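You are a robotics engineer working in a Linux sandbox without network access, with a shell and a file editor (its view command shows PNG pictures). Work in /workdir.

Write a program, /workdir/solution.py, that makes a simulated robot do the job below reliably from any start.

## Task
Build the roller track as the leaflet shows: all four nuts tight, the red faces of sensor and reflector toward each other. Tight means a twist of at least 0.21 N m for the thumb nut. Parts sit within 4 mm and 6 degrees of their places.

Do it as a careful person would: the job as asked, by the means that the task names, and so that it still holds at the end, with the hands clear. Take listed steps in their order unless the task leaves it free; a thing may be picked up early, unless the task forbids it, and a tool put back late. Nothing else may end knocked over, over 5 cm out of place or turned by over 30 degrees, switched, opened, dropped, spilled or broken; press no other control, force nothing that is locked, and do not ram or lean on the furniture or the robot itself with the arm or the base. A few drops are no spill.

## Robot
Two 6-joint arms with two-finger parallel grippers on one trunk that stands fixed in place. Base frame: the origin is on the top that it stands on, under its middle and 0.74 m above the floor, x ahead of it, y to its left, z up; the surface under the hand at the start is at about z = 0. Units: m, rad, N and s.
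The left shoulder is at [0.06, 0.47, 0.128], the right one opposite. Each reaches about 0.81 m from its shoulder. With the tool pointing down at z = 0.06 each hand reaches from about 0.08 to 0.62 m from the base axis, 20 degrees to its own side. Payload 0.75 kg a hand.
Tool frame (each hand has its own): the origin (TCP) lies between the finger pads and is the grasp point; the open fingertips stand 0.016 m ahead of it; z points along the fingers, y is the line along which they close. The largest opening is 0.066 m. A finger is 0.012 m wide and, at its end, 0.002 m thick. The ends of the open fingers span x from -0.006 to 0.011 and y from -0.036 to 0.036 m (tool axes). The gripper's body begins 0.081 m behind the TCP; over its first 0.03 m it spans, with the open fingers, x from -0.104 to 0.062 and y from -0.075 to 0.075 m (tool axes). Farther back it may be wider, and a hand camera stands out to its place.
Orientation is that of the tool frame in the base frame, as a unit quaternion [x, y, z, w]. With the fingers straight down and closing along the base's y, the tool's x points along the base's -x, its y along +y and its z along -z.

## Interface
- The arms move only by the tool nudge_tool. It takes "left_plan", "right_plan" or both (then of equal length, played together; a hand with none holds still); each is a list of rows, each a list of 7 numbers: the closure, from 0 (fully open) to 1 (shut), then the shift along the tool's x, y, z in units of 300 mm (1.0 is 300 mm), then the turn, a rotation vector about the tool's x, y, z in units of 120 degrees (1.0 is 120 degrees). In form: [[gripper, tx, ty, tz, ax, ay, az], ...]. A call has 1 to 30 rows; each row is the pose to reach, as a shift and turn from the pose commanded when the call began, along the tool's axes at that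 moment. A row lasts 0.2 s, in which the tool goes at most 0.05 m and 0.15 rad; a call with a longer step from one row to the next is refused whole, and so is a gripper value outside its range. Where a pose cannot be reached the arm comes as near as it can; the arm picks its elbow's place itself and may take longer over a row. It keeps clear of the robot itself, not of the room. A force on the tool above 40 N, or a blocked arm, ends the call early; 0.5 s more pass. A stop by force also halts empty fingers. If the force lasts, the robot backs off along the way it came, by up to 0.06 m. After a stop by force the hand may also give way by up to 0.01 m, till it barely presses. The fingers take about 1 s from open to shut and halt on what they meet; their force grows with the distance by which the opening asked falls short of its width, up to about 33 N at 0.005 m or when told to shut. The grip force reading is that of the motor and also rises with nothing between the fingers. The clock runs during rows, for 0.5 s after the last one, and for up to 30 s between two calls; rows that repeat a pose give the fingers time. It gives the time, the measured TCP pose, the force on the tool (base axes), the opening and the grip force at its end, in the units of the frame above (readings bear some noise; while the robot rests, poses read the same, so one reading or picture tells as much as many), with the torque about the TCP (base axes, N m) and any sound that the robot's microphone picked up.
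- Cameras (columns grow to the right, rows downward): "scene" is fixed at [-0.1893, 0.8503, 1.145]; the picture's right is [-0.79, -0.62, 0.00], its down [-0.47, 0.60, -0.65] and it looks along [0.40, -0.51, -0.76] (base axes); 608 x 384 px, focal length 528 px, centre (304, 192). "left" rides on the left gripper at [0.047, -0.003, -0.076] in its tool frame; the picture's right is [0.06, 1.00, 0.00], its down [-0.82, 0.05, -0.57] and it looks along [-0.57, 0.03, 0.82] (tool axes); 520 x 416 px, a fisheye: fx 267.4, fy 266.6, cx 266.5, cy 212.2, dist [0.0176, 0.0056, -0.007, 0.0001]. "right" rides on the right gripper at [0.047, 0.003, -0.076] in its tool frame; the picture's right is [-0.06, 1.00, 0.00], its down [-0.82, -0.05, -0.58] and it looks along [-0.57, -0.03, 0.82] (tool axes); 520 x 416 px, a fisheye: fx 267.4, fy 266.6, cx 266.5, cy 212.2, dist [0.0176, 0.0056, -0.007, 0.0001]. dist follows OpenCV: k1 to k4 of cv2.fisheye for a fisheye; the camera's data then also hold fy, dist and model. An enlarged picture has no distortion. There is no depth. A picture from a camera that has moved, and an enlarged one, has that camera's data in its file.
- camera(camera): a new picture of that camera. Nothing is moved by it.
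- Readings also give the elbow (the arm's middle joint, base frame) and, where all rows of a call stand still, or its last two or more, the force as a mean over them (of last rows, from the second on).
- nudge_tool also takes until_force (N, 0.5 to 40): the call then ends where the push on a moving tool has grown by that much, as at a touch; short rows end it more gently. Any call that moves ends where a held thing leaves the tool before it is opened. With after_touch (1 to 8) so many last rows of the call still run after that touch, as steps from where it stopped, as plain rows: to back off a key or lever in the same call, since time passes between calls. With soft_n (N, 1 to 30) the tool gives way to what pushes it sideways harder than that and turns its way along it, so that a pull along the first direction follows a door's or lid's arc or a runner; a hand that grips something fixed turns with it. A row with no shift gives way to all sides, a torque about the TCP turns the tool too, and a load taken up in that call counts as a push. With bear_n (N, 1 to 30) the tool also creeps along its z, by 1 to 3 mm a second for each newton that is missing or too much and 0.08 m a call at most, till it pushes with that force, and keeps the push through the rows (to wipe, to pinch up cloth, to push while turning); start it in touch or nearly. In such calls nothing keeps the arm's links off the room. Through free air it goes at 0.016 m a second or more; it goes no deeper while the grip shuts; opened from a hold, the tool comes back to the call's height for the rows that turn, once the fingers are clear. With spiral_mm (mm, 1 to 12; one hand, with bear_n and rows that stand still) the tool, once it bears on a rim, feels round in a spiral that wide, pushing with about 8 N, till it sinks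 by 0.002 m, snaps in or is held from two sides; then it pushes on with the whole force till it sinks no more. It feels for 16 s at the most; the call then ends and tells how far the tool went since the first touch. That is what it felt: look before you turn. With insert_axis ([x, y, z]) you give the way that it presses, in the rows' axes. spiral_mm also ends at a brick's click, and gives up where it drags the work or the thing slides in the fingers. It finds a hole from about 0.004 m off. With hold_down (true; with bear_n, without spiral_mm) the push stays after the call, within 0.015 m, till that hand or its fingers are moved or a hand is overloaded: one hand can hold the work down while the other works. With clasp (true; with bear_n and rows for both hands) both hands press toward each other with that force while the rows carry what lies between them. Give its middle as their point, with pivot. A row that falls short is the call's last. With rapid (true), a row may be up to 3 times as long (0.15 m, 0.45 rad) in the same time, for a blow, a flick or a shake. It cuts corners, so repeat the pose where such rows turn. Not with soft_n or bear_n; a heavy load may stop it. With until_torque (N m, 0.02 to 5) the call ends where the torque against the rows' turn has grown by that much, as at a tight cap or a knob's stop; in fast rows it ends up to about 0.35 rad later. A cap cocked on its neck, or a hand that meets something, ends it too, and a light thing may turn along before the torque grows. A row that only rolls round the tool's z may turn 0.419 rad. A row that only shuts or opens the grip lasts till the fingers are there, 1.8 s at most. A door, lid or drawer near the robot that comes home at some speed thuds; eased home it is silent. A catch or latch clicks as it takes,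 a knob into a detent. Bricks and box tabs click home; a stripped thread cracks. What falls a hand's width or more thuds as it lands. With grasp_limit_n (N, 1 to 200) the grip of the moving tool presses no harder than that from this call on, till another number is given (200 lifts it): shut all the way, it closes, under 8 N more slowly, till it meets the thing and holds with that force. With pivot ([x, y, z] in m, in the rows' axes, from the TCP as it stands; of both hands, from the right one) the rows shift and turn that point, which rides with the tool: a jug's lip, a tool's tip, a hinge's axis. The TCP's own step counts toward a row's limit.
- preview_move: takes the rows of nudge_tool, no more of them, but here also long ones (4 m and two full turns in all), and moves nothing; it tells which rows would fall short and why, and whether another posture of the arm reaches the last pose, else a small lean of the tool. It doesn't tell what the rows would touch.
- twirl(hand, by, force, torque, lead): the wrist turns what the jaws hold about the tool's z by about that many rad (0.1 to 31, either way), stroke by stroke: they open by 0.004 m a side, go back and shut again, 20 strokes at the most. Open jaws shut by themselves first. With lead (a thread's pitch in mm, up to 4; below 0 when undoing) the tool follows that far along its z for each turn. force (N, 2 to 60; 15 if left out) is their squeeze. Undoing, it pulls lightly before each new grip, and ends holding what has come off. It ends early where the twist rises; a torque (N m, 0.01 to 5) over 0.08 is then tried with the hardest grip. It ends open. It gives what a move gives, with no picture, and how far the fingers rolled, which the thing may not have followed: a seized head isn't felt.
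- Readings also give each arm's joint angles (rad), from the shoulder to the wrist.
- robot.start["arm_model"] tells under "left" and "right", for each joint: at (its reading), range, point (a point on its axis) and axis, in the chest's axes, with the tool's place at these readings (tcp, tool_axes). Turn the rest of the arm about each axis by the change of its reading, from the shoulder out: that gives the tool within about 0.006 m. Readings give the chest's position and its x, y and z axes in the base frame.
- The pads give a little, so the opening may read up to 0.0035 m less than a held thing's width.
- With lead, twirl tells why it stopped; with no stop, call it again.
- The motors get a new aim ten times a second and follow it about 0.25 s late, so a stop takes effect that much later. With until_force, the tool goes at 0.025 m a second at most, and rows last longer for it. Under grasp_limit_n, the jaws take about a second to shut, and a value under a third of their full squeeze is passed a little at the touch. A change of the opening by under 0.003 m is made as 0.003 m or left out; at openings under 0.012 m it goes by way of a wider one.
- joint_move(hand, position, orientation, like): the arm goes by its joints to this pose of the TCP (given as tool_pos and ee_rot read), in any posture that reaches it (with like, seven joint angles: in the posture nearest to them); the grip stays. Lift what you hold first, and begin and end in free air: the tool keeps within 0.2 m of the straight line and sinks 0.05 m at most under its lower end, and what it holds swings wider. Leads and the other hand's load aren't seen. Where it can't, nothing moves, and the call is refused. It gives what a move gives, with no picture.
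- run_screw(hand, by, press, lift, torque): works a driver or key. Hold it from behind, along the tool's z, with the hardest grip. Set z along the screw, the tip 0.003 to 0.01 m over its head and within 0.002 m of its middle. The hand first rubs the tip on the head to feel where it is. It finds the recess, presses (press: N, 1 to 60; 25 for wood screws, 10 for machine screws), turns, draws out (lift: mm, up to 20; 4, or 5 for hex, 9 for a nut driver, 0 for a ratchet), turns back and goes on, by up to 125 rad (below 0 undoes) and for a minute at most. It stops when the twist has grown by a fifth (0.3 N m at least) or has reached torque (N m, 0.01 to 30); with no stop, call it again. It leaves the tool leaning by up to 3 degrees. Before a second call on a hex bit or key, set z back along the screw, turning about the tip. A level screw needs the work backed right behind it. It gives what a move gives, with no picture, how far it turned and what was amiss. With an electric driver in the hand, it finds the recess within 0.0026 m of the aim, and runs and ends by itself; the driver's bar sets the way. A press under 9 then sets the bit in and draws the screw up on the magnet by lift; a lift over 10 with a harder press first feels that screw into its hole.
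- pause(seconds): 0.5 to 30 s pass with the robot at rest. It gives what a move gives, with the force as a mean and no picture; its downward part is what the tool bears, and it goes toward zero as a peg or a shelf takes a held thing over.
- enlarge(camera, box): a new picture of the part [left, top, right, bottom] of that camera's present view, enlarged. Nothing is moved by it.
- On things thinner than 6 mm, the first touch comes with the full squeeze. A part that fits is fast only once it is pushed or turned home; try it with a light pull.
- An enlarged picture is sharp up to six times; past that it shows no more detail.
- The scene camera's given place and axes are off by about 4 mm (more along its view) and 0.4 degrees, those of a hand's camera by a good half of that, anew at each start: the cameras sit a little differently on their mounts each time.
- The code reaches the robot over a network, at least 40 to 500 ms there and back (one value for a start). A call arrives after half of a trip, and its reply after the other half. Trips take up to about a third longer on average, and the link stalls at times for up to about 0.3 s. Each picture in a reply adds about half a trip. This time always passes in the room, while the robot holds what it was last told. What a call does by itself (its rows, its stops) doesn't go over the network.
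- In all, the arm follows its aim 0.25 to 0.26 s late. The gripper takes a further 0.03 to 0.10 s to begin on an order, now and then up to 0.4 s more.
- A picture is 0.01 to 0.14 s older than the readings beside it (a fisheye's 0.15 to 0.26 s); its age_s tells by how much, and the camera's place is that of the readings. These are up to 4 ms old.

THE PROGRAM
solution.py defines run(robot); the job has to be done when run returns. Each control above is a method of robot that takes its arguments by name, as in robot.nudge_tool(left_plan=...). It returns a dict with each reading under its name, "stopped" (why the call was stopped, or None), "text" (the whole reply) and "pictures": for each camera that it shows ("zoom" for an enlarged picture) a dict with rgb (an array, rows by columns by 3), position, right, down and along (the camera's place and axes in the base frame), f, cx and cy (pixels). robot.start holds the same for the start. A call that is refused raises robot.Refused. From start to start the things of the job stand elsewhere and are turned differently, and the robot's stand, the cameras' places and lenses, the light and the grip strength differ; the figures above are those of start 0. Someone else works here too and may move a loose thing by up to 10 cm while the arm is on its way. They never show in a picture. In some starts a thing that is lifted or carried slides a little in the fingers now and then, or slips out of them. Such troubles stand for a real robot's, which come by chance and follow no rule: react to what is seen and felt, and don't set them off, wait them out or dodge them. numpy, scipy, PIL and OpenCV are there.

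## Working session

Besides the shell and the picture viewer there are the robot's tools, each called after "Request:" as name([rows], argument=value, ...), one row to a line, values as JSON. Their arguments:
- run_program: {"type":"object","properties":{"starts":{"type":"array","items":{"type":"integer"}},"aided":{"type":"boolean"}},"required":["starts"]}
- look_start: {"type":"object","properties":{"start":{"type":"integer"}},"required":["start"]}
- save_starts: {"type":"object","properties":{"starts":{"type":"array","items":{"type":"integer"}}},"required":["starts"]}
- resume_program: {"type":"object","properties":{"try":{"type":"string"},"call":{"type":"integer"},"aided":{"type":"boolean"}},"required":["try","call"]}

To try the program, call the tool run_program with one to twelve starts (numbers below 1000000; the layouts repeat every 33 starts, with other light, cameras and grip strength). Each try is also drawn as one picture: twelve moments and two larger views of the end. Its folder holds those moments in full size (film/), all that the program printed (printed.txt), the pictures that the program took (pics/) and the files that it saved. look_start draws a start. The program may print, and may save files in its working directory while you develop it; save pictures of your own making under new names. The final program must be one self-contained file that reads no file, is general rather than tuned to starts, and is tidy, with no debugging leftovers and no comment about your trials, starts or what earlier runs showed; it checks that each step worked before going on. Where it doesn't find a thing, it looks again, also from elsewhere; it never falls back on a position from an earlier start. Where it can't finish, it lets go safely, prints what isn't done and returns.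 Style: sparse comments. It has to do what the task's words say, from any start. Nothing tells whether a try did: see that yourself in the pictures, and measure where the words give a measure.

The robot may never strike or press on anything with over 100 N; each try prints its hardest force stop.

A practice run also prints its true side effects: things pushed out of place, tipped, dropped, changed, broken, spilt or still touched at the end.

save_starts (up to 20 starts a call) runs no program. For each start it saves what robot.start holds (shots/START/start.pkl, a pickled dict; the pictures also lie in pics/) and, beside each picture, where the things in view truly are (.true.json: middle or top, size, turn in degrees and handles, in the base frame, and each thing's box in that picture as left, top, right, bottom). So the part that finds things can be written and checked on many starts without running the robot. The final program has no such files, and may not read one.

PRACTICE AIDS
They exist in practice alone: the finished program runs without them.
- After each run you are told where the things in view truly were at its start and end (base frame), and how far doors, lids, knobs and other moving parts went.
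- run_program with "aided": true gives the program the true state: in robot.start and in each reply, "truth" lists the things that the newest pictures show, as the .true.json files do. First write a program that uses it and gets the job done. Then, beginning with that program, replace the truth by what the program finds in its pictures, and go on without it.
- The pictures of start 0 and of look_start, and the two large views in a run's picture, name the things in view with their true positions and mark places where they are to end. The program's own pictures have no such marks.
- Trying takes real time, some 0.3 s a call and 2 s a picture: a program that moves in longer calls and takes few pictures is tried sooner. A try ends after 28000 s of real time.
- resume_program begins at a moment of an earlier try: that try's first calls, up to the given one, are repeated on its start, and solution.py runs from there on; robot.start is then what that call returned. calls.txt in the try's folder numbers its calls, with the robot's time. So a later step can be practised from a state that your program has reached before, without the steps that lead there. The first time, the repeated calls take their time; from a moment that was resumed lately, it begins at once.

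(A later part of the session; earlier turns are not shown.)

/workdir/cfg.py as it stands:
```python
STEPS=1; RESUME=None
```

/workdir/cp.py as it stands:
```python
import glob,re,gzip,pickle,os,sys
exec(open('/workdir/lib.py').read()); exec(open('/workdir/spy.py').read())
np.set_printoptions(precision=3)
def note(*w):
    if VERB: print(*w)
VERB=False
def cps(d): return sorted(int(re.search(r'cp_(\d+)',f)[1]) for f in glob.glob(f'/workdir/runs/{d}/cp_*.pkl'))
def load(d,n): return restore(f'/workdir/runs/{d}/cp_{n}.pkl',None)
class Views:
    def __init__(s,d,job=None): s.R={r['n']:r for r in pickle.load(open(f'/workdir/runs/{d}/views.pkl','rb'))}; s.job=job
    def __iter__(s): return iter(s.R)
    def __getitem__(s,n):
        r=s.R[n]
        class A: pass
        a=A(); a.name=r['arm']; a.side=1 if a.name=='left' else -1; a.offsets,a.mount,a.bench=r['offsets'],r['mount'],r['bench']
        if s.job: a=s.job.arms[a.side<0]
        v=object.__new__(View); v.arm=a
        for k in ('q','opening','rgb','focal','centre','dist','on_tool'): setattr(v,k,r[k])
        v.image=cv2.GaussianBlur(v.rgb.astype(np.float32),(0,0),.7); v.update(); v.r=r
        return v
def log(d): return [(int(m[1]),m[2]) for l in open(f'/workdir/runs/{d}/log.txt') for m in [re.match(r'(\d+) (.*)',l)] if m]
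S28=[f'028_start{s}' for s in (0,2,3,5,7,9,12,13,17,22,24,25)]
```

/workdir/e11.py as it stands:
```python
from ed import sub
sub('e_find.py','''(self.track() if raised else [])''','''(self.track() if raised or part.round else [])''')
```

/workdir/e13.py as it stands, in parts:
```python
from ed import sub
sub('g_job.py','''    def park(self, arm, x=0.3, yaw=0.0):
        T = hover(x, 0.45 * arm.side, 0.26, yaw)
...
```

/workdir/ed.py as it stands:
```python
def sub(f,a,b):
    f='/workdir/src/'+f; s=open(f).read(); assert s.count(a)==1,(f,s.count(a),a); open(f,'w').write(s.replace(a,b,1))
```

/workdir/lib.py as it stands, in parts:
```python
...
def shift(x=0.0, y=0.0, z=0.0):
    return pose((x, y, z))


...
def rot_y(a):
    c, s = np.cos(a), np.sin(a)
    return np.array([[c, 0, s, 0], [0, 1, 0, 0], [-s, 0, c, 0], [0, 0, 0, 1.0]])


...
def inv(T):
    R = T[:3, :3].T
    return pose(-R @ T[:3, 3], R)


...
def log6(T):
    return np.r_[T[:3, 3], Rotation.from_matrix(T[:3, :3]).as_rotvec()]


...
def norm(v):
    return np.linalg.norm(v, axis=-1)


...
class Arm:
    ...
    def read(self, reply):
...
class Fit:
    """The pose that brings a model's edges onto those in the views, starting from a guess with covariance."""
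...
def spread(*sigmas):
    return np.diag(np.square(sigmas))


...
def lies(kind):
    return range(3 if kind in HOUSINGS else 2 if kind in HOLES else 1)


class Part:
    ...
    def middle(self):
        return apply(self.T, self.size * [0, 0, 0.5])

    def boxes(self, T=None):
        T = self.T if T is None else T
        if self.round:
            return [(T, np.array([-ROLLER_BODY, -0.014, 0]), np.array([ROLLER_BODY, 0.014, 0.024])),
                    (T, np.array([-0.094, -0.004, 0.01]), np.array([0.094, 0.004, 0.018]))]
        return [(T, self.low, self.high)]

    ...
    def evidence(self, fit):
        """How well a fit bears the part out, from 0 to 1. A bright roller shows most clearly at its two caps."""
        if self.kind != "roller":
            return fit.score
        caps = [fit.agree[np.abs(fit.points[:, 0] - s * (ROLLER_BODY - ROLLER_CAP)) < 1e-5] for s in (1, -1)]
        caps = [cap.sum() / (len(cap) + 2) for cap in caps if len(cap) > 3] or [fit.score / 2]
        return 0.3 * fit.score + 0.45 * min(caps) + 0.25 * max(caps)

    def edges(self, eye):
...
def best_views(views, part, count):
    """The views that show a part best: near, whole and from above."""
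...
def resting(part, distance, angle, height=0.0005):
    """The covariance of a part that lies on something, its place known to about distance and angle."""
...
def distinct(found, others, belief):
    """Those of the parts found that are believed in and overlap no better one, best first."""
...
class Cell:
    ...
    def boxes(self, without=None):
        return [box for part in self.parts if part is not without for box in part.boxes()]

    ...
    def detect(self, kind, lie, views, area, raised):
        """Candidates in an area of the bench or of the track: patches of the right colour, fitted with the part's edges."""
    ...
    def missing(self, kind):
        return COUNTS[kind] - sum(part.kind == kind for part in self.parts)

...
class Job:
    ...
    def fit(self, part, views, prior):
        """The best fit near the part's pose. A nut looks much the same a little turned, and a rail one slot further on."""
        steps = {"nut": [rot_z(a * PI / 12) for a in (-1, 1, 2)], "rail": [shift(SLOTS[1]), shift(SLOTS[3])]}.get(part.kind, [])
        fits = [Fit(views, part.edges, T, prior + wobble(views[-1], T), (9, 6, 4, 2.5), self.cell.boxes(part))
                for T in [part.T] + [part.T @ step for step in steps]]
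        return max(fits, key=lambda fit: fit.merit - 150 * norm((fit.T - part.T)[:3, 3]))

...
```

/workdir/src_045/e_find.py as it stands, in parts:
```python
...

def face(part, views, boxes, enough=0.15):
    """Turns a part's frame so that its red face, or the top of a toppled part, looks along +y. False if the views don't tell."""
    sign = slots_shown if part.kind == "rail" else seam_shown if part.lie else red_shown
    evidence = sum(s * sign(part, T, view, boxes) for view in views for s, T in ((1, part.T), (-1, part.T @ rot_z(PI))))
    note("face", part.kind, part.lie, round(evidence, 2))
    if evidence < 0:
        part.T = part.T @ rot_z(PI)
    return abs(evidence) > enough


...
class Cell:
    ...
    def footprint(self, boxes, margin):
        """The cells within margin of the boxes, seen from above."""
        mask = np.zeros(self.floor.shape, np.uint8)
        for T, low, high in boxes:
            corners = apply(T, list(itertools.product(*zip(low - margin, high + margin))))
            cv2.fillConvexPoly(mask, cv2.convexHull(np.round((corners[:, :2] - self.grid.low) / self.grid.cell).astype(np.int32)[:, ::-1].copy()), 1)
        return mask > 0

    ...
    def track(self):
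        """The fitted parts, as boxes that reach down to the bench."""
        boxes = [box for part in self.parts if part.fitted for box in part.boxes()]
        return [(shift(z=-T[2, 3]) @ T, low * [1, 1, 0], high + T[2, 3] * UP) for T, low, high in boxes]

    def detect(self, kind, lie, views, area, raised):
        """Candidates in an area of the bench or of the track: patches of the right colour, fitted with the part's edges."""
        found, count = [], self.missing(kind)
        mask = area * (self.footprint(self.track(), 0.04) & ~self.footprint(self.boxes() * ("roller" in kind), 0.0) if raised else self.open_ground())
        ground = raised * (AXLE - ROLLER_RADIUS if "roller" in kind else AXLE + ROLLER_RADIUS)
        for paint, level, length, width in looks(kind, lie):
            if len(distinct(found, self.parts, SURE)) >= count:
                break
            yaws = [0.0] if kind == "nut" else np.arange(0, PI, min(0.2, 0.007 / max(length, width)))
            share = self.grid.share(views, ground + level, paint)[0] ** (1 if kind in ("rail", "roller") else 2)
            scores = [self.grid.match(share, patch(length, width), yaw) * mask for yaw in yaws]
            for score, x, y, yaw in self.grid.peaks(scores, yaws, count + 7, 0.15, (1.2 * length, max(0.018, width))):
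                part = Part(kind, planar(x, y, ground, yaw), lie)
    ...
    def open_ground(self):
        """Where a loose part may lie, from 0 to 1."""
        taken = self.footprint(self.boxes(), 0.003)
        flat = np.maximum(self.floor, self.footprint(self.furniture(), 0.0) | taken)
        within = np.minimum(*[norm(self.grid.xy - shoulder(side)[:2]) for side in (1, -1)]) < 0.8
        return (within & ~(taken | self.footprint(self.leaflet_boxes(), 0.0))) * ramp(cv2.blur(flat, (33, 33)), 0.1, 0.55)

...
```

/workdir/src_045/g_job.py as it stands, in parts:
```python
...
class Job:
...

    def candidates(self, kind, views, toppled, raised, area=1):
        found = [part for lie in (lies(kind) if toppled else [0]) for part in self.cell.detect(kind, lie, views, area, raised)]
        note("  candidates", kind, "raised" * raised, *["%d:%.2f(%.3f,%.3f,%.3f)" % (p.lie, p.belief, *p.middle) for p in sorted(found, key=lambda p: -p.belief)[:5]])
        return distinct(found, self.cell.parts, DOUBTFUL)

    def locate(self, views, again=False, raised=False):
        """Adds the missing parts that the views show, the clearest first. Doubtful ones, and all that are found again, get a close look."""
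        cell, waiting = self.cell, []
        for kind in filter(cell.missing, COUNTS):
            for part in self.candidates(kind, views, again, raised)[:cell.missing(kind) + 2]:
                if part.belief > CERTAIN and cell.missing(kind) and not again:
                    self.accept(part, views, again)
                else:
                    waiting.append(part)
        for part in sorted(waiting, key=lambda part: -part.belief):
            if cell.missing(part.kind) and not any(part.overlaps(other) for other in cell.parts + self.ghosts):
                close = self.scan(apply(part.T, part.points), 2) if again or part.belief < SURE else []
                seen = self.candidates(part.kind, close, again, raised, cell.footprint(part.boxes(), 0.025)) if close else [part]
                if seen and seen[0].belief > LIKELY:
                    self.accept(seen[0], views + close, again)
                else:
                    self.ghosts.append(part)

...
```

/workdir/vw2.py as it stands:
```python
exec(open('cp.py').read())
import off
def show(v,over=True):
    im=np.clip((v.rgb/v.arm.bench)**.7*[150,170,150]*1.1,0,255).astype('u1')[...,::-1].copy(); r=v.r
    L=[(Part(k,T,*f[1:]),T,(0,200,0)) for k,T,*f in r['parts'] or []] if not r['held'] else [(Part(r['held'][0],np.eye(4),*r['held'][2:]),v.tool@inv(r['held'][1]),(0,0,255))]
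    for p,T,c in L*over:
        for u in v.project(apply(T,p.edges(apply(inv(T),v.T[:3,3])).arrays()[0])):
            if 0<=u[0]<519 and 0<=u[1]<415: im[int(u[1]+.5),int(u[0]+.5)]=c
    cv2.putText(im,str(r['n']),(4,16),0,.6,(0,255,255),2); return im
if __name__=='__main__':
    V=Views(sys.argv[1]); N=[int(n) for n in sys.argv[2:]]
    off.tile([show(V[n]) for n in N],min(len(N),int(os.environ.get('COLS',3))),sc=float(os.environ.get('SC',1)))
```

View /workdir/v/a.png

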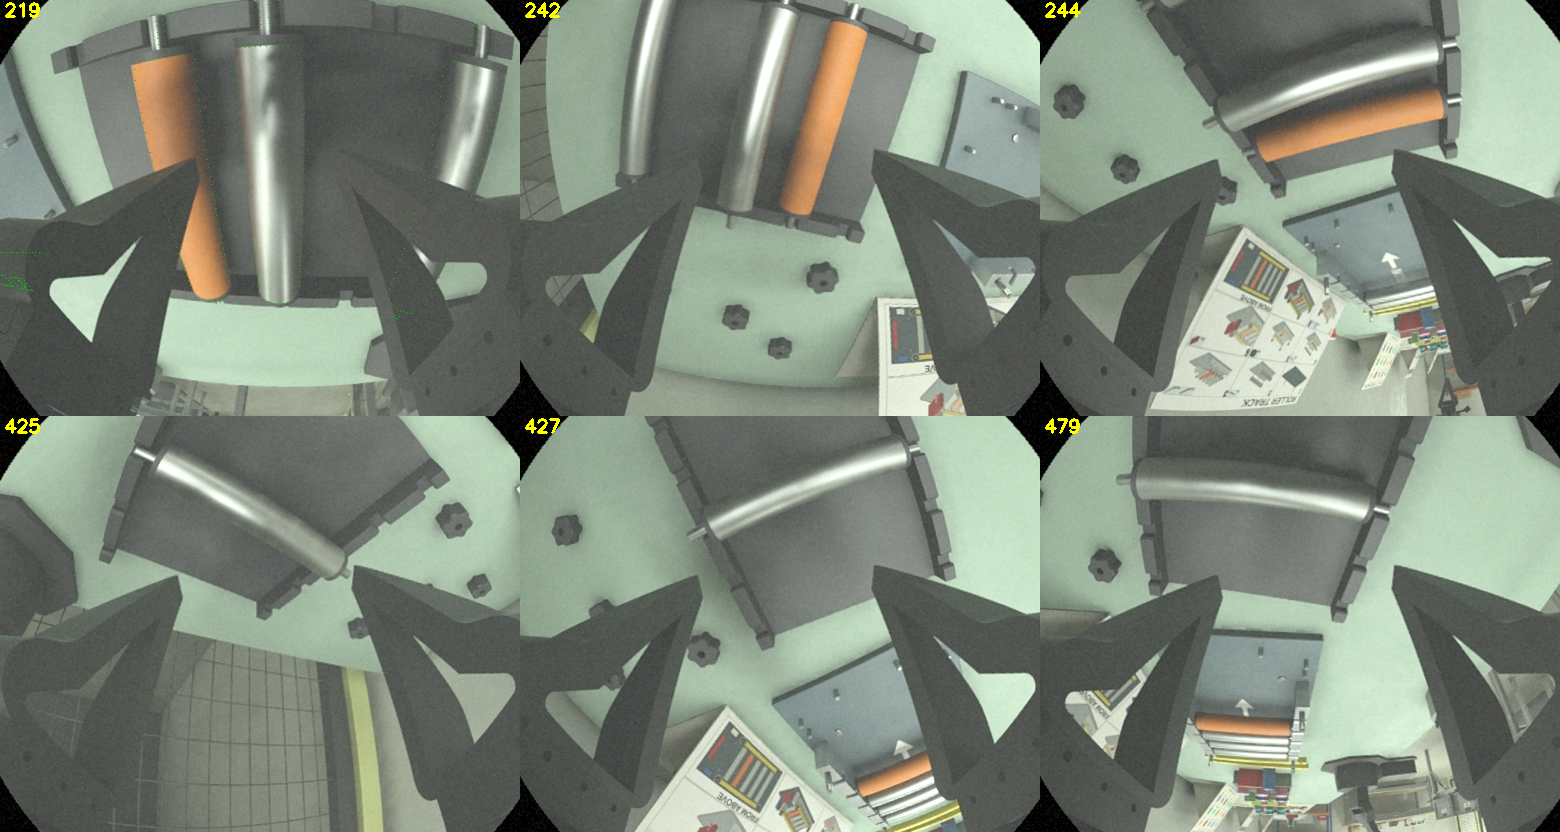

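```bash
cd /workdir; cat > t113.py <<'E'
exec(open('vw2.py').read().split("if __name__")[0])
import time
CASES={'68':('045_start68',223,(223,305),(.313,-.299,.032)),'68b':('045_start68',384,(384,620),(.313,-.299,.032)),
 '55':('043_start55',233,(233,322),(.363,.147,.046)),'48':('043_start48',313,(313,394),(.327,.053,.048)),'49':('043_start49',204,(204,282),(.296,-.13,.04))}
def wide(part,fit,near,boxes,mode):
    rng=np.random.default_rng(0)
    loose=spread(0.004,0.002,0.004,1e-4,0.04,0.03)
    if mode==1:
        starts=[fit.T@shift(z=h/2)@rot_y(s*h/.16) for h in (.012,.024) for s in (1,-1)]+[fit.T@shift(z=.007)]
    else:
        starts=[fit.T@shift(d,0,h/2)@rot_y(s*h/.16) for h in (.014,.028) for s in (1,-1) for d in (-.005,.005)]+[fit.T@shift(z=.007)]
    return max([Fit(near,part.edges,T,loose,(7,4,2.5),boxes) for T in starts],key=part.evidence)
for k in sys.argv[1:]:
    d,cp,ns,truth=CASES[k]
    job=load(d,cp); V=Views(d,job); cell=job.cell
    if not cell.missing('roller'): cell.parts.remove(job.current.part)
    N=[n for n in V if ns[0]<n<ns[1]]
    L=[n for n,t in log(d) if 'candidates' in t and ns[0]<n<ns[1]]
    print(k)
    for a,b in zip(L,L[1:]):
        pair=[n for n in N if a<n<=b]
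        if len(pair)!=2: continue
        views=[V[n] for n in pair]
        mid=sum(v.T[:3,3]-v.T[:3,2]*v.T[2,3]/min(v.T[2,2],-.3) for v in views)/2
        found=distinct(cell.detect('roller',0,views,1,False),cell.parts,.15)[:3]
        out=[]
        for p in found:
            near=best_views(views,p,4)
            f0=Fit(near,p.edges,p.T,resting(p,.001,.01),(4,2.5),cell.boxes())
            r=[wide(p,f0,near,cell.boxes(),m) for m in (1,2)]
            out.append('%s b%.2f e%.2f>%.2f,%.2f z%.0f>%.0f'%('TRUE' if norm((p.middle-truth)[:2])<.02 else '(%.2f,%.2f)'%tuple(p.middle[:2]),p.belief,p.evidence(f0),p.evidence(r[0]),p.evidence(r[1]),p.middle[2]*1e3,(r[1].T[2,3]+.014)*1e3))
        print(' ',b,' | '.join(out),flush=True)
    del V
E
ls runs/045_start68/cp*; timeout 560 python t113.py 68 68b 55 48 49
```

```text
runs/045_start68/cp_128.pkl
runs/045_start68/cp_158.pkl
runs/045_start68/cp_185.pkl
runs/045_start68/cp_212.pkl
runs/045_start68/cp_223.pkl
runs/045_start68/cp_325.pkl
runs/045_start68/cp_353.pkl
runs/045_start68/cp_384.pkl
runs/045_start68/cp_449.pkl
runs/045_start68/cp_501.pkl
runs/045_start68/cp_548.pkl
runs/045_start68/cp_55.pkl
runs/045_start68/cp_617.pkl
runs/045_start68/cp_675.pkl
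runs/045_start68/cp_735.pkl
runs/045_start68/cp_74.pkl
runs/045_start68/cp_788.pkl
runs/045_start68/cp_95.pkl
68
  236 (0.64,-0.17) b0.25 e0.25>0.18,0.20 z14>29 | (0.50,0.05) b0.18 e0.14>0.26,0.25 z14>22
  240 (0.26,0.25) b0.38 e0.31>0.37,0.37 z63>68 | (0.33,0.17) b0.36 e0.33>0.46,0.38 z64>71 | (0.34,0.04) b0.31 e0.26>0.25,0.25 z27>36
  244 (0.50,-0.09) b0.31 e0.25>0.50,0.47 z14>24 | TRUE b0.29 e0.21>0.42,0.51 z24>32 | (0.34,-0.06) b0.18 e0.18>0.27,0.26 z26>32
  248 (0.36,0.03) b0.46 e0.42>0.46,0.46 z30>32 | TRUE b0.45 e0.37>0.41,0.43 z30>45 | (0.31,-0.21) b0.30 e0.22>0.25,0.25 z27>29
  253 (0.32,-0.18) b0.49 e0.43>0.47,0.49 z14>25 | (0.54,-0.16) b0.39 e0.36>0.31,0.31 z14>20 | (0.35,0.10) b0.35 e0.30>0.33,0.28 z57>70
  278 (0.62,0.88) b0.32 e0.22>0.26,0.25 z14>21 | (0.46,0.64) b0.29 e0.26>0.25,0.25 z14>20 | (0.30,0.59) b0.22 e0.25>0.24,0.36 z14>29
  282 (0.62,0.88) b0.39 e0.43>0.42,0.42 z14>16 | (0.48,0.68) b0.32 e0.28>0.35,0.34 z14>28 | (0.27,0.83) b0.21 e0.15>0.28,0.27 z15>28
  304 (0.64,0.88) b0.29 e0.21>0.19,0.18 z14>18 | (0.45,0.84) b0.22 e0.36>0.54,0.58 z14>19
68b
  396 (0.58,0.30) b0.40 e0.47>0.49,0.50 z14>28 | (0.49,0.05) b0.27 e0.24>0.18,0.23 z44>52 | (0.64,-0.18) b0.18 e0.18>0.19,0.18 z14>22
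  401 (0.63,-0.23) b0.38 e0.37>0.35,0.37 z14>19 | (0.32,-0.18) b0.37 e0.30>0.35,0.35 z14>24 | (0.56,0.28) b0.33 e0.31>0.23,0.32 z14>21
  422 (0.54,0.89) b0.45 e0.58>0.62,0.63 z14>28 | (0.26,0.81) b0.22 e0.18>0.22,0.30 z14>23 | (0.49,0.77) b0.20 e0.21>0.46,0.48 z14>28
  427 (0.41,0.03) b0.44 e0.48>0.65,0.62 z65>77 | (0.35,0.17) b0.39 e0.47>0.44,0.64 z69>79 | TRUE b0.37 e0.30>0.54,0.53 z25>31
  432 (0.64,0.88) b0.23 e0.14>0.17,0.15 z14>29
  461 (0.76,-0.16) b0.46 e0.49>0.49,0.50 z14>18 | (0.61,0.27) b0.25 e0.21>0.31,0.27 z14>22 | (0.29,0.11) b0.23 e0.25>0.23,0.33 z65>81
  481 (0.22,-0.32) b0.38 e0.35>0.34,0.33 z35>41 | TRUE b0.36 e0.28>0.74,0.74 z24>32 | (0.48,-0.16) b0.29 e0.33>0.35,0.33 z14>21
  501 
  512 (0.33,0.10) b0.46 e0.57>0.57,0.59 z67>81 | (0.62,-0.23) b0.34 e0.33>0.36,0.35 z14>19 | (0.73,0.28) b0.31 e0.29>0.42,0.54 z14>30
  533 (0.47,0.04) b0.49 e0.68>0.69,0.69 z52>61 | TRUE b0.35 e0.30>0.71,0.71 z25>32 | (0.50,-0.09) b0.28 e0.22>0.45,0.47 z14>22
  558 (0.38,0.16) b0.30 e0.31>0.22,0.34 z66>73 | (0.75,0.33) b0.29 e0.29>0.27,0.26 z14>29 | (0.66,0.31) b0.29 e0.25>0.25,0.29 z14>18
  562 (0.66,-0.19) b0.58 e0.66>0.72,0.71 z14>28 | (0.64,0.28) b0.36 e0.33>0.28,0.28 z14>18 | (0.55,-0.17) b0.33 e0.29>0.21,0.27 z14>27
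  583 (0.35,0.17) b0.57 e0.67>0.65,0.68 z66>72 | (0.48,-0.10) b0.19 e0.12>0.20,0.29 z14>28
  587 TRUE b0.34 e0.28>0.60,0.60 z25>32 | (0.49,-0.16) b0.21 e0.12>0.11,0.11 z14>27 | (0.22,-0.28) b0.19 e0.17>0.14,0.16 z34>39
  592 (0.36,0.13) b0.32 e0.29>0.25,0.26 z66>73 | (0.57,0.27) b0.22 e0.21>0.20,0.20 z14>18 | (0.30,0.07) b0.20 e0.16>0.14,0.21 z65>78
  612 (0.63,0.88) b0.27 e0.21>0.20,0.20 z14>17
  617 (0.43,0.23) b0.36 e0.28>0.33,0.53 z65>78 | (0.50,0.05) b0.22 e0.19>0.28,0.29 z14>21 | (0.44,0.10) b0.20 e0.18>0.07,0.12 z65>74
55
  242 TRUE b0.56 e0.83>0.83,0.83 z50>55 | (0.39,0.12) b0.24 e0.24>0.35,0.26 z55>63
  247 (0.40,0.10) b0.34 e0.42>0.54,0.59 z40>48 | (0.38,-0.03) b0.32 e0.36>0.36,0.33 z26>41 | (0.52,-0.05) b0.24 e0.24>0.25,0.25 z14>18
  252 (0.63,-0.14) b0.55 e0.67>0.66,0.64 z14>22
  256 TRUE b0.58 e0.72>0.54,0.54 z45>47 | (0.64,-0.16) b0.29 e0.27>0.25,0.25 z14>22
  261 (0.40,0.03) b0.39 e0.52>0.58,0.58 z54>62 | (0.28,0.12) b0.31 e0.32>0.22,0.07 z56>63 | (0.32,-0.37) b0.26 e0.22>0.24,0.23 z24>28
  273 TRUE b0.54 e0.64>0.62,0.63 z54>69 | (0.57,-0.16) b0.34 e0.29>0.33,0.31 z14>20 | (0.51,0.20) b0.23 e0.17>0.17,0.17 z14>28
  295 (0.59,0.90) b0.30 e0.44>0.63,0.62 z14>21 | (0.43,0.84) b0.26 e0.23>0.24,0.31 z14>20 | (0.22,0.72) b0.25 e0.26>0.28,0.47 z14>30
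  299 (0.55,-0.17) b0.38 e0.35>0.38,0.38 z14>20 | (0.58,0.27) b0.34 e0.33>0.31,0.31 z14>20 | (0.75,0.37) b0.26 e0.22>0.31,0.39 z14>29
  321 (0.62,0.89) b0.22 e0.16>0.14,0.14 z14>27
48
  324 (0.35,-0.24) b0.38 e0.33>0.28,0.28 z28>41 | (0.47,0.06) b0.31 e0.39>0.40,0.65 z48>59 | (0.37,-0.09) b0.29 e0.36>0.49,0.47 z26>31
  329 (0.32,0.02) b0.54 e0.62>0.62,0.62 z44>52 | (0.34,0.13) b0.38 e0.39>0.48,0.47 z66>76 | (0.40,0.03) b0.18 e0.12>0.15,0.22 z54>70
  333 TRUE b0.70 e0.71>0.70,0.64 z49>59
  337 (0.61,-0.22) b0.48 e0.55>0.55,0.55 z14>19 | (0.30,-0.20) b0.36 e0.34>0.35,0.37 z14>21 | (0.19,-0.34) b0.31 e0.28>0.51,0.53 z34>52
  342 (0.48,-0.01) b0.43 e0.50>0.53,0.53 z40>43 | (0.36,0.09) b0.31 e0.24>0.36,0.28 z51>65 | (0.34,0.01) b0.26 e0.25>0.32,0.37 z26>32
  346 (0.52,0.16) b0.33 e0.42>0.64,0.73 z14>23 | (0.50,0.01) b0.33 e0.48>0.67,0.64 z42>52 | (0.60,-0.21) b0.18 e0.18>0.24,0.24 z14>21
  357 (0.57,0.23) b0.29 e0.26>0.27,0.29 z14>20 | (0.77,0.23) b0.24 e0.22>0.30,0.29 z14>20 | (0.35,0.04) b0.24 e0.19>0.38,0.40 z39>52
  377 (0.45,0.74) b0.44 e0.65>0.66,0.66 z14>28 | (0.62,0.84) b0.20 e0.14>0.14,0.14 z14>20
49
  213 TRUE b0.54 e0.27>0.29,0.29 z52>59 | (0.38,-0.22) b0.39 e0.46>0.38,0.38 z26>31 | (0.22,-0.14) b0.28 e0.45>0.49,0.59 z67>72
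  218 (0.60,-0.32) b0.38 e0.39>0.35,0.37 z14>18 | (0.55,0.16) b0.36 e0.35>0.55,0.51 z14>28 | (0.31,-0.07) b0.35 e0.35>0.34,0.36 z25>31
  223 TRUE b0.70 e0.76>0.75,0.75 z53>59
  228 (0.47,-0.19) b0.57 e0.61>0.63,0.65 z14>28 | (0.32,-0.10) b0.38 e0.33>0.53,0.53 z49>59 | (0.21,0.08) b0.26 e0.26>0.40,0.40 z65>73
  240 TRUE b0.63 e0.62>0.80,0.80 z41>40
  261 (0.42,0.67) b0.39 e0.48>0.49,0.49 z14>20 | (0.41,0.51) b0.28 e0.23>0.29,0.28 z14>20 | (0.21,0.67) b0.21 e0.14>0.29,0.28 z14>29
  281 (0.55,0.74) b0.20 e0.16>0.23,0.22 z14>21
```

```bash
cd /workdir; cat > e14.py <<'E'
from ed import sub
sub('e_find.py','''def face(part, views''','''def propped_up(part, fit, views, boxes):
    """The fit of a long part, or a clearly better one in which it rests on something."""
    prior = spread(0.004, 0.002, 0.004, 1e-4 if part.round else 0.02, 0.04, 0.03)
    lifts = [shift(z=h / 2) @ rot_y(s * h / (0.85 * part.size[0])) for h in (0.012, 0.024) for s in (1, -1)] + [shift(z=0.007)]
    best = max((Fit(views, part.edges, fit.T @ lift, prior, (7, 4, 2.5), boxes) for lift in lifts), key=part.evidence)
    return best if part.evidence(best) > part.evidence(fit) + 0.15 else fit


def face(part, views''')
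sub('e_find.py','''    def detect(self, kind, lie, views, area, raised):
        """Candidates in an area of the bench or of the track: patches of the right colour, fitted with the part's edges."""
        found, count = [], self.missing(kind)
        mask = area * (self.footprint(self.track(), 0.04) & ~self.footprint(self.boxes() * ("roller" in kind), 0.0) if raised else self.open_ground())
''','''    def detect(self, kind, lie, views, raised, suspect):
        """Candidates on the bench or on the track, or just round a suspect: patches of the right colour, fitted with the part's edges."""
        found, count = [], self.missing(kind)
        mask = self.footprint(self.track(), 0.04) & ~self.footprint(self.boxes() * ("roller" in kind), 0.0) if raised else self.open_ground()
        mask = mask * self.footprint(suspect.boxes(), 0.025) if suspect else mask
''')
sub('e_find.py','''key=part.evidence)
                    part.T, part.belief''','''key=part.evidence)
                    fit = propped_up(part, fit, near, self.boxes()) if suspect and part.size[0] > 0.15 else fit
                    part.T, part.belief''')
sub('g_job.py','''    def candidates(self, kind, views, toppled, raised, area=1):
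        found = [part for lie in (lies(kind) if toppled else [0]) for part in self.cell.detect(kind, lie, views, area, raised)]''',
'''    def candidates(self, kind, views, toppled, raised, suspect=None):
        found = [part for lie in (lies(kind) if toppled else [0]) for part in self.cell.detect(kind, lie, views, raised, suspect)]''')
sub('g_job.py','''self.candidates(part.kind, close, again, raised, cell.footprint(part.boxes(), 0.025))''','''self.candidates(part.kind, close, again, raised, part)''')
E
python e14.py; ./build.sh ""
cat > t114.py <<'E'
exec(open('vw2.py').read().split("if __name__")[0])
for d in sys.argv[1:]:
    job=load(d,cps(d)[0]); V=Views(d,job); cell=job.cell
    views=[V[n] for n in V if n<=cps(d)[0]]
    out=[]
    for p in cell.parts:
        if p.size[0]>.15:
            near=best_views(views,p,2); B=cell.boxes(p)
            f=Fit(near,p.edges,p.T,resting(p,.004,.03),(7,4,2.5),B); g=propped_up(p,f,near,B)
            out.append('%s %.2f%s'%(p.kind[:3],p.evidence(f),'' if g is f else '>%.2f(%s)'%(p.evidence(g),np.round(log6(inv(f.T)@g.T)[[2,4]]*1e3))))
    print(d,' '.join(out),flush=True); del V
E
timeout 560 python t114.py $(ls runs | grep "^04[25]_")
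```

```text
042_start39 str 0.79 str 0.72 rai 0.78 rai 0.69 bra 0.96 rol 0.47 rol 0.57 rol 0.44 rol 0.73
042_start40 str 0.88 str 0.96 rai 0.77 rai 0.70 bra 0.80 rol 0.75 rol 0.75 rol 0.65 rol 0.71
042_start48 str 0.92 str 0.77 rai 0.76 rai 0.74 bra 0.72 rol 0.82 rol 0.77 rol 0.76 rol 0.57
042_start49 str 0.94 str 0.84>0.99([-4. 28.]) rai 0.77 rai 0.72 bra 0.87 rol 0.82 rol 0.78 rol 0.71 rol 0.75
042_start50 str 0.96 str 0.94 rai 0.73 rai 0.84 bra 0.62 rol 0.76 rol 0.82 rol 0.74 rol 0.82
042_start51 str 0.98 str 0.79>0.98([ -2. -10.]) rai 0.81 rai 0.75 bra 0.77 rol 0.80 rol 0.76 rol 0.74 rol 0.41
042_start52 str 1.00 str 1.00 rai 0.86 bra 0.71 rol 0.75 rol 0.76 rol 0.66 rai 0.58>0.86([-0. -1.]) rol 0.57
042_start53 str 0.99 str 0.80>0.97([-2. -9.]) rai 0.76 rai 0.67 bra 0.90 rol 0.80 rol 0.77 rol 0.68 rol 0.60
042_start54 str 0.94 str 0.73 rai 0.81 bra 0.98 rol 0.72 rol 0.67 rol 0.62 rol 0.82 rai 0.56
042_start55 str 0.94 str 0.96 rai 0.75 rai 0.69 bra 0.90 rol 0.79 rol 0.80 rol 0.82 rol 0.82
042_start56 str 0.95 str 0.83 rai 0.80 rai 0.64 bra 0.94 rol 0.75 rol 0.75 rol 0.58 rol 0.72
042_start57 str 0.97 str 0.95 rai 0.77 rai 0.67 bra 0.82 rol 0.74 rol 0.81 rol 0.78 rol 0.55
045_start58 str 0.99 str 0.97 rai 0.86 rai 0.73 bra 0.81 rol 0.82 rol 0.75 rol 0.82 rol 0.66
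045_start59 str 0.99 str 0.83 rai 0.80 rai 0.80 bra 0.82 rol 0.75 rol 0.68 rol 0.70 rol 0.73
045_start60 str 0.97 str 0.94 rai 0.73 rai 0.78 bra 0.93 rol 0.80 rol 0.76 rol 0.68 rol 0.54>0.71([  7. -31.])
045_start61 str 1.00 str 0.95 rai 0.80 rai 0.81 bra 0.89 rol 0.76 rol 0.66 rol 0.61 rol 0.66
045_start62 str 0.95 str 0.83 rai 0.88 rai 0.82 bra 0.83 rol 0.77 rol 0.77 rol 0.81 rol 0.68
045_start63 str 0.97 str 0.68 rai 0.84 rai 0.63 bra 0.81 rol 0.78 rol 0.77 rol 0.78 rol 0.79
045_start64 str 0.86 str 0.84 rai 0.82 rai 0.64 bra 0.83 rol 0.80 rol 0.77 rol 0.72 rol 0.77
045_start66 str 0.98 str 0.92 rai 0.81 rai 0.69 bra 0.95 rol 0.74 rol 0.72 rol 0.71 rol 0.44
045_start67 str 0.98 str 0.71>0.98([ -5. -24.]) rai 0.71 rai 0.72 bra 0.84 rol 0.77 rol 0.77 rol 0.81 rol 0.58>0.78([ 5. -2.])
045_start68 str 0.88 str 0.92 rai 0.75 rai 0.63 bra 0.80 rol 0.75 rol 0.80 rol 0.72 rol 0.62
045_start69 str 0.99 str 0.70>0.96([-1. -5.]) rai 0.83 rai 0.73 bra 0.78 rol 0.81 rol 0.71 rol 0.65 rol 0.70
045_start70 str 1.00 str 0.98 rai 0.84 rai 0.69 bra 0.86 rol 0.79 rol 0.79 rol 0.55 rol 0.67
```

```bash
cd /workdir && ls && wc -l src/*.py && cat build.sh mk.sh
```

```text
build.sh
calls.py
cfg.py
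cp.py
dev.py
devmain.py
e1.py
e10.py
e11.py
e12.py
e13.py
e14.py
e2.py
e3.py
e4.py
e5.py
e6.py
e7.py
e8.py
e9.py
ed.py
exp1.py
exp10.py
exp11.py
exp12.py
exp13.py
exp2.py
exp3.py
exp4.py
exp5.py
exp6.py
exp7.py
exp8.py
exp9.py
jq.py
kin.py
lay.py
lg.py
lib.py
mk.sh
mont.py
o1.txt
o105.txt
o2.txt
o96.txt
off.py
p1.py
p2.py
pics
runs
shots
show.py
sol_032.py
sol_033.py
sol_034.py
sol_039.py
sol_042.py
solution.py
spy.py
src
src_028
src_042
src_045
st.py
st2.py
start0
t1.py
t10.py
t100.py
t101.py
t102.py
t103.py
t104.py
t105.py
t106.sh
t107.py
t108.py
t11.py
t110.py
t111.py
t112.py
t113.py
t114.py
t12.py
t13.py
t14.py
t15.py
t16.py
t17.py
t18.py
t19.py
t2.py
t20.py
t21.py
t22.py
t23.py
t24.py
t25.py
t26.py
t27.py
t28.py
t29.py
t3.py
t4.py
t40.py
t41.py
t42.py
t43.py
t5.py
t50.py
t51.py
t52.py
t53.py
t6.py
t60.py
t61.py
t62.py
t63.py
t64.py
t65.py
t66.py
t67.py
t68.py
t7.py
t70.py
t71.py
t72.py
t73.py
t74.py
t8.py
t80.py
t81.py
t82.py
t83.py
t84.py
t85.py
t86.py
t87.py
t88.py
t89.py
t9.py
t90.py
t91.py
t92.py
t93.py
t94.py
t95.py
t96.py
t97.py
t98.py
t99.py
v
vw.py
vw2.py
   297 src/a_base.py
   321 src/b_vision.py
   110 src/c_calib.py
   164 src/d_parts.py
   310 src/e_find.py
   402 src/f_plan.py
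   696 src/g_job.py
    12 src/h_main.py
  2312 total
#!/bin/bash
cd /workdir; cat src/*.py > lib.py; cat src/*.py $1 > solution.py
#!/bin/bash
# mk.sh STEPS [checkpoint]
cd /workdir; if [ -n "$2" ]; then R="'/workdir/runs/$2'"; else R=None; fi
echo "STEPS=$1; RESUME=$R" > cfg.py; ./build.sh "spy.py ${MAIN:-devmain.py} cfg.py"; python -c "import solution"
```

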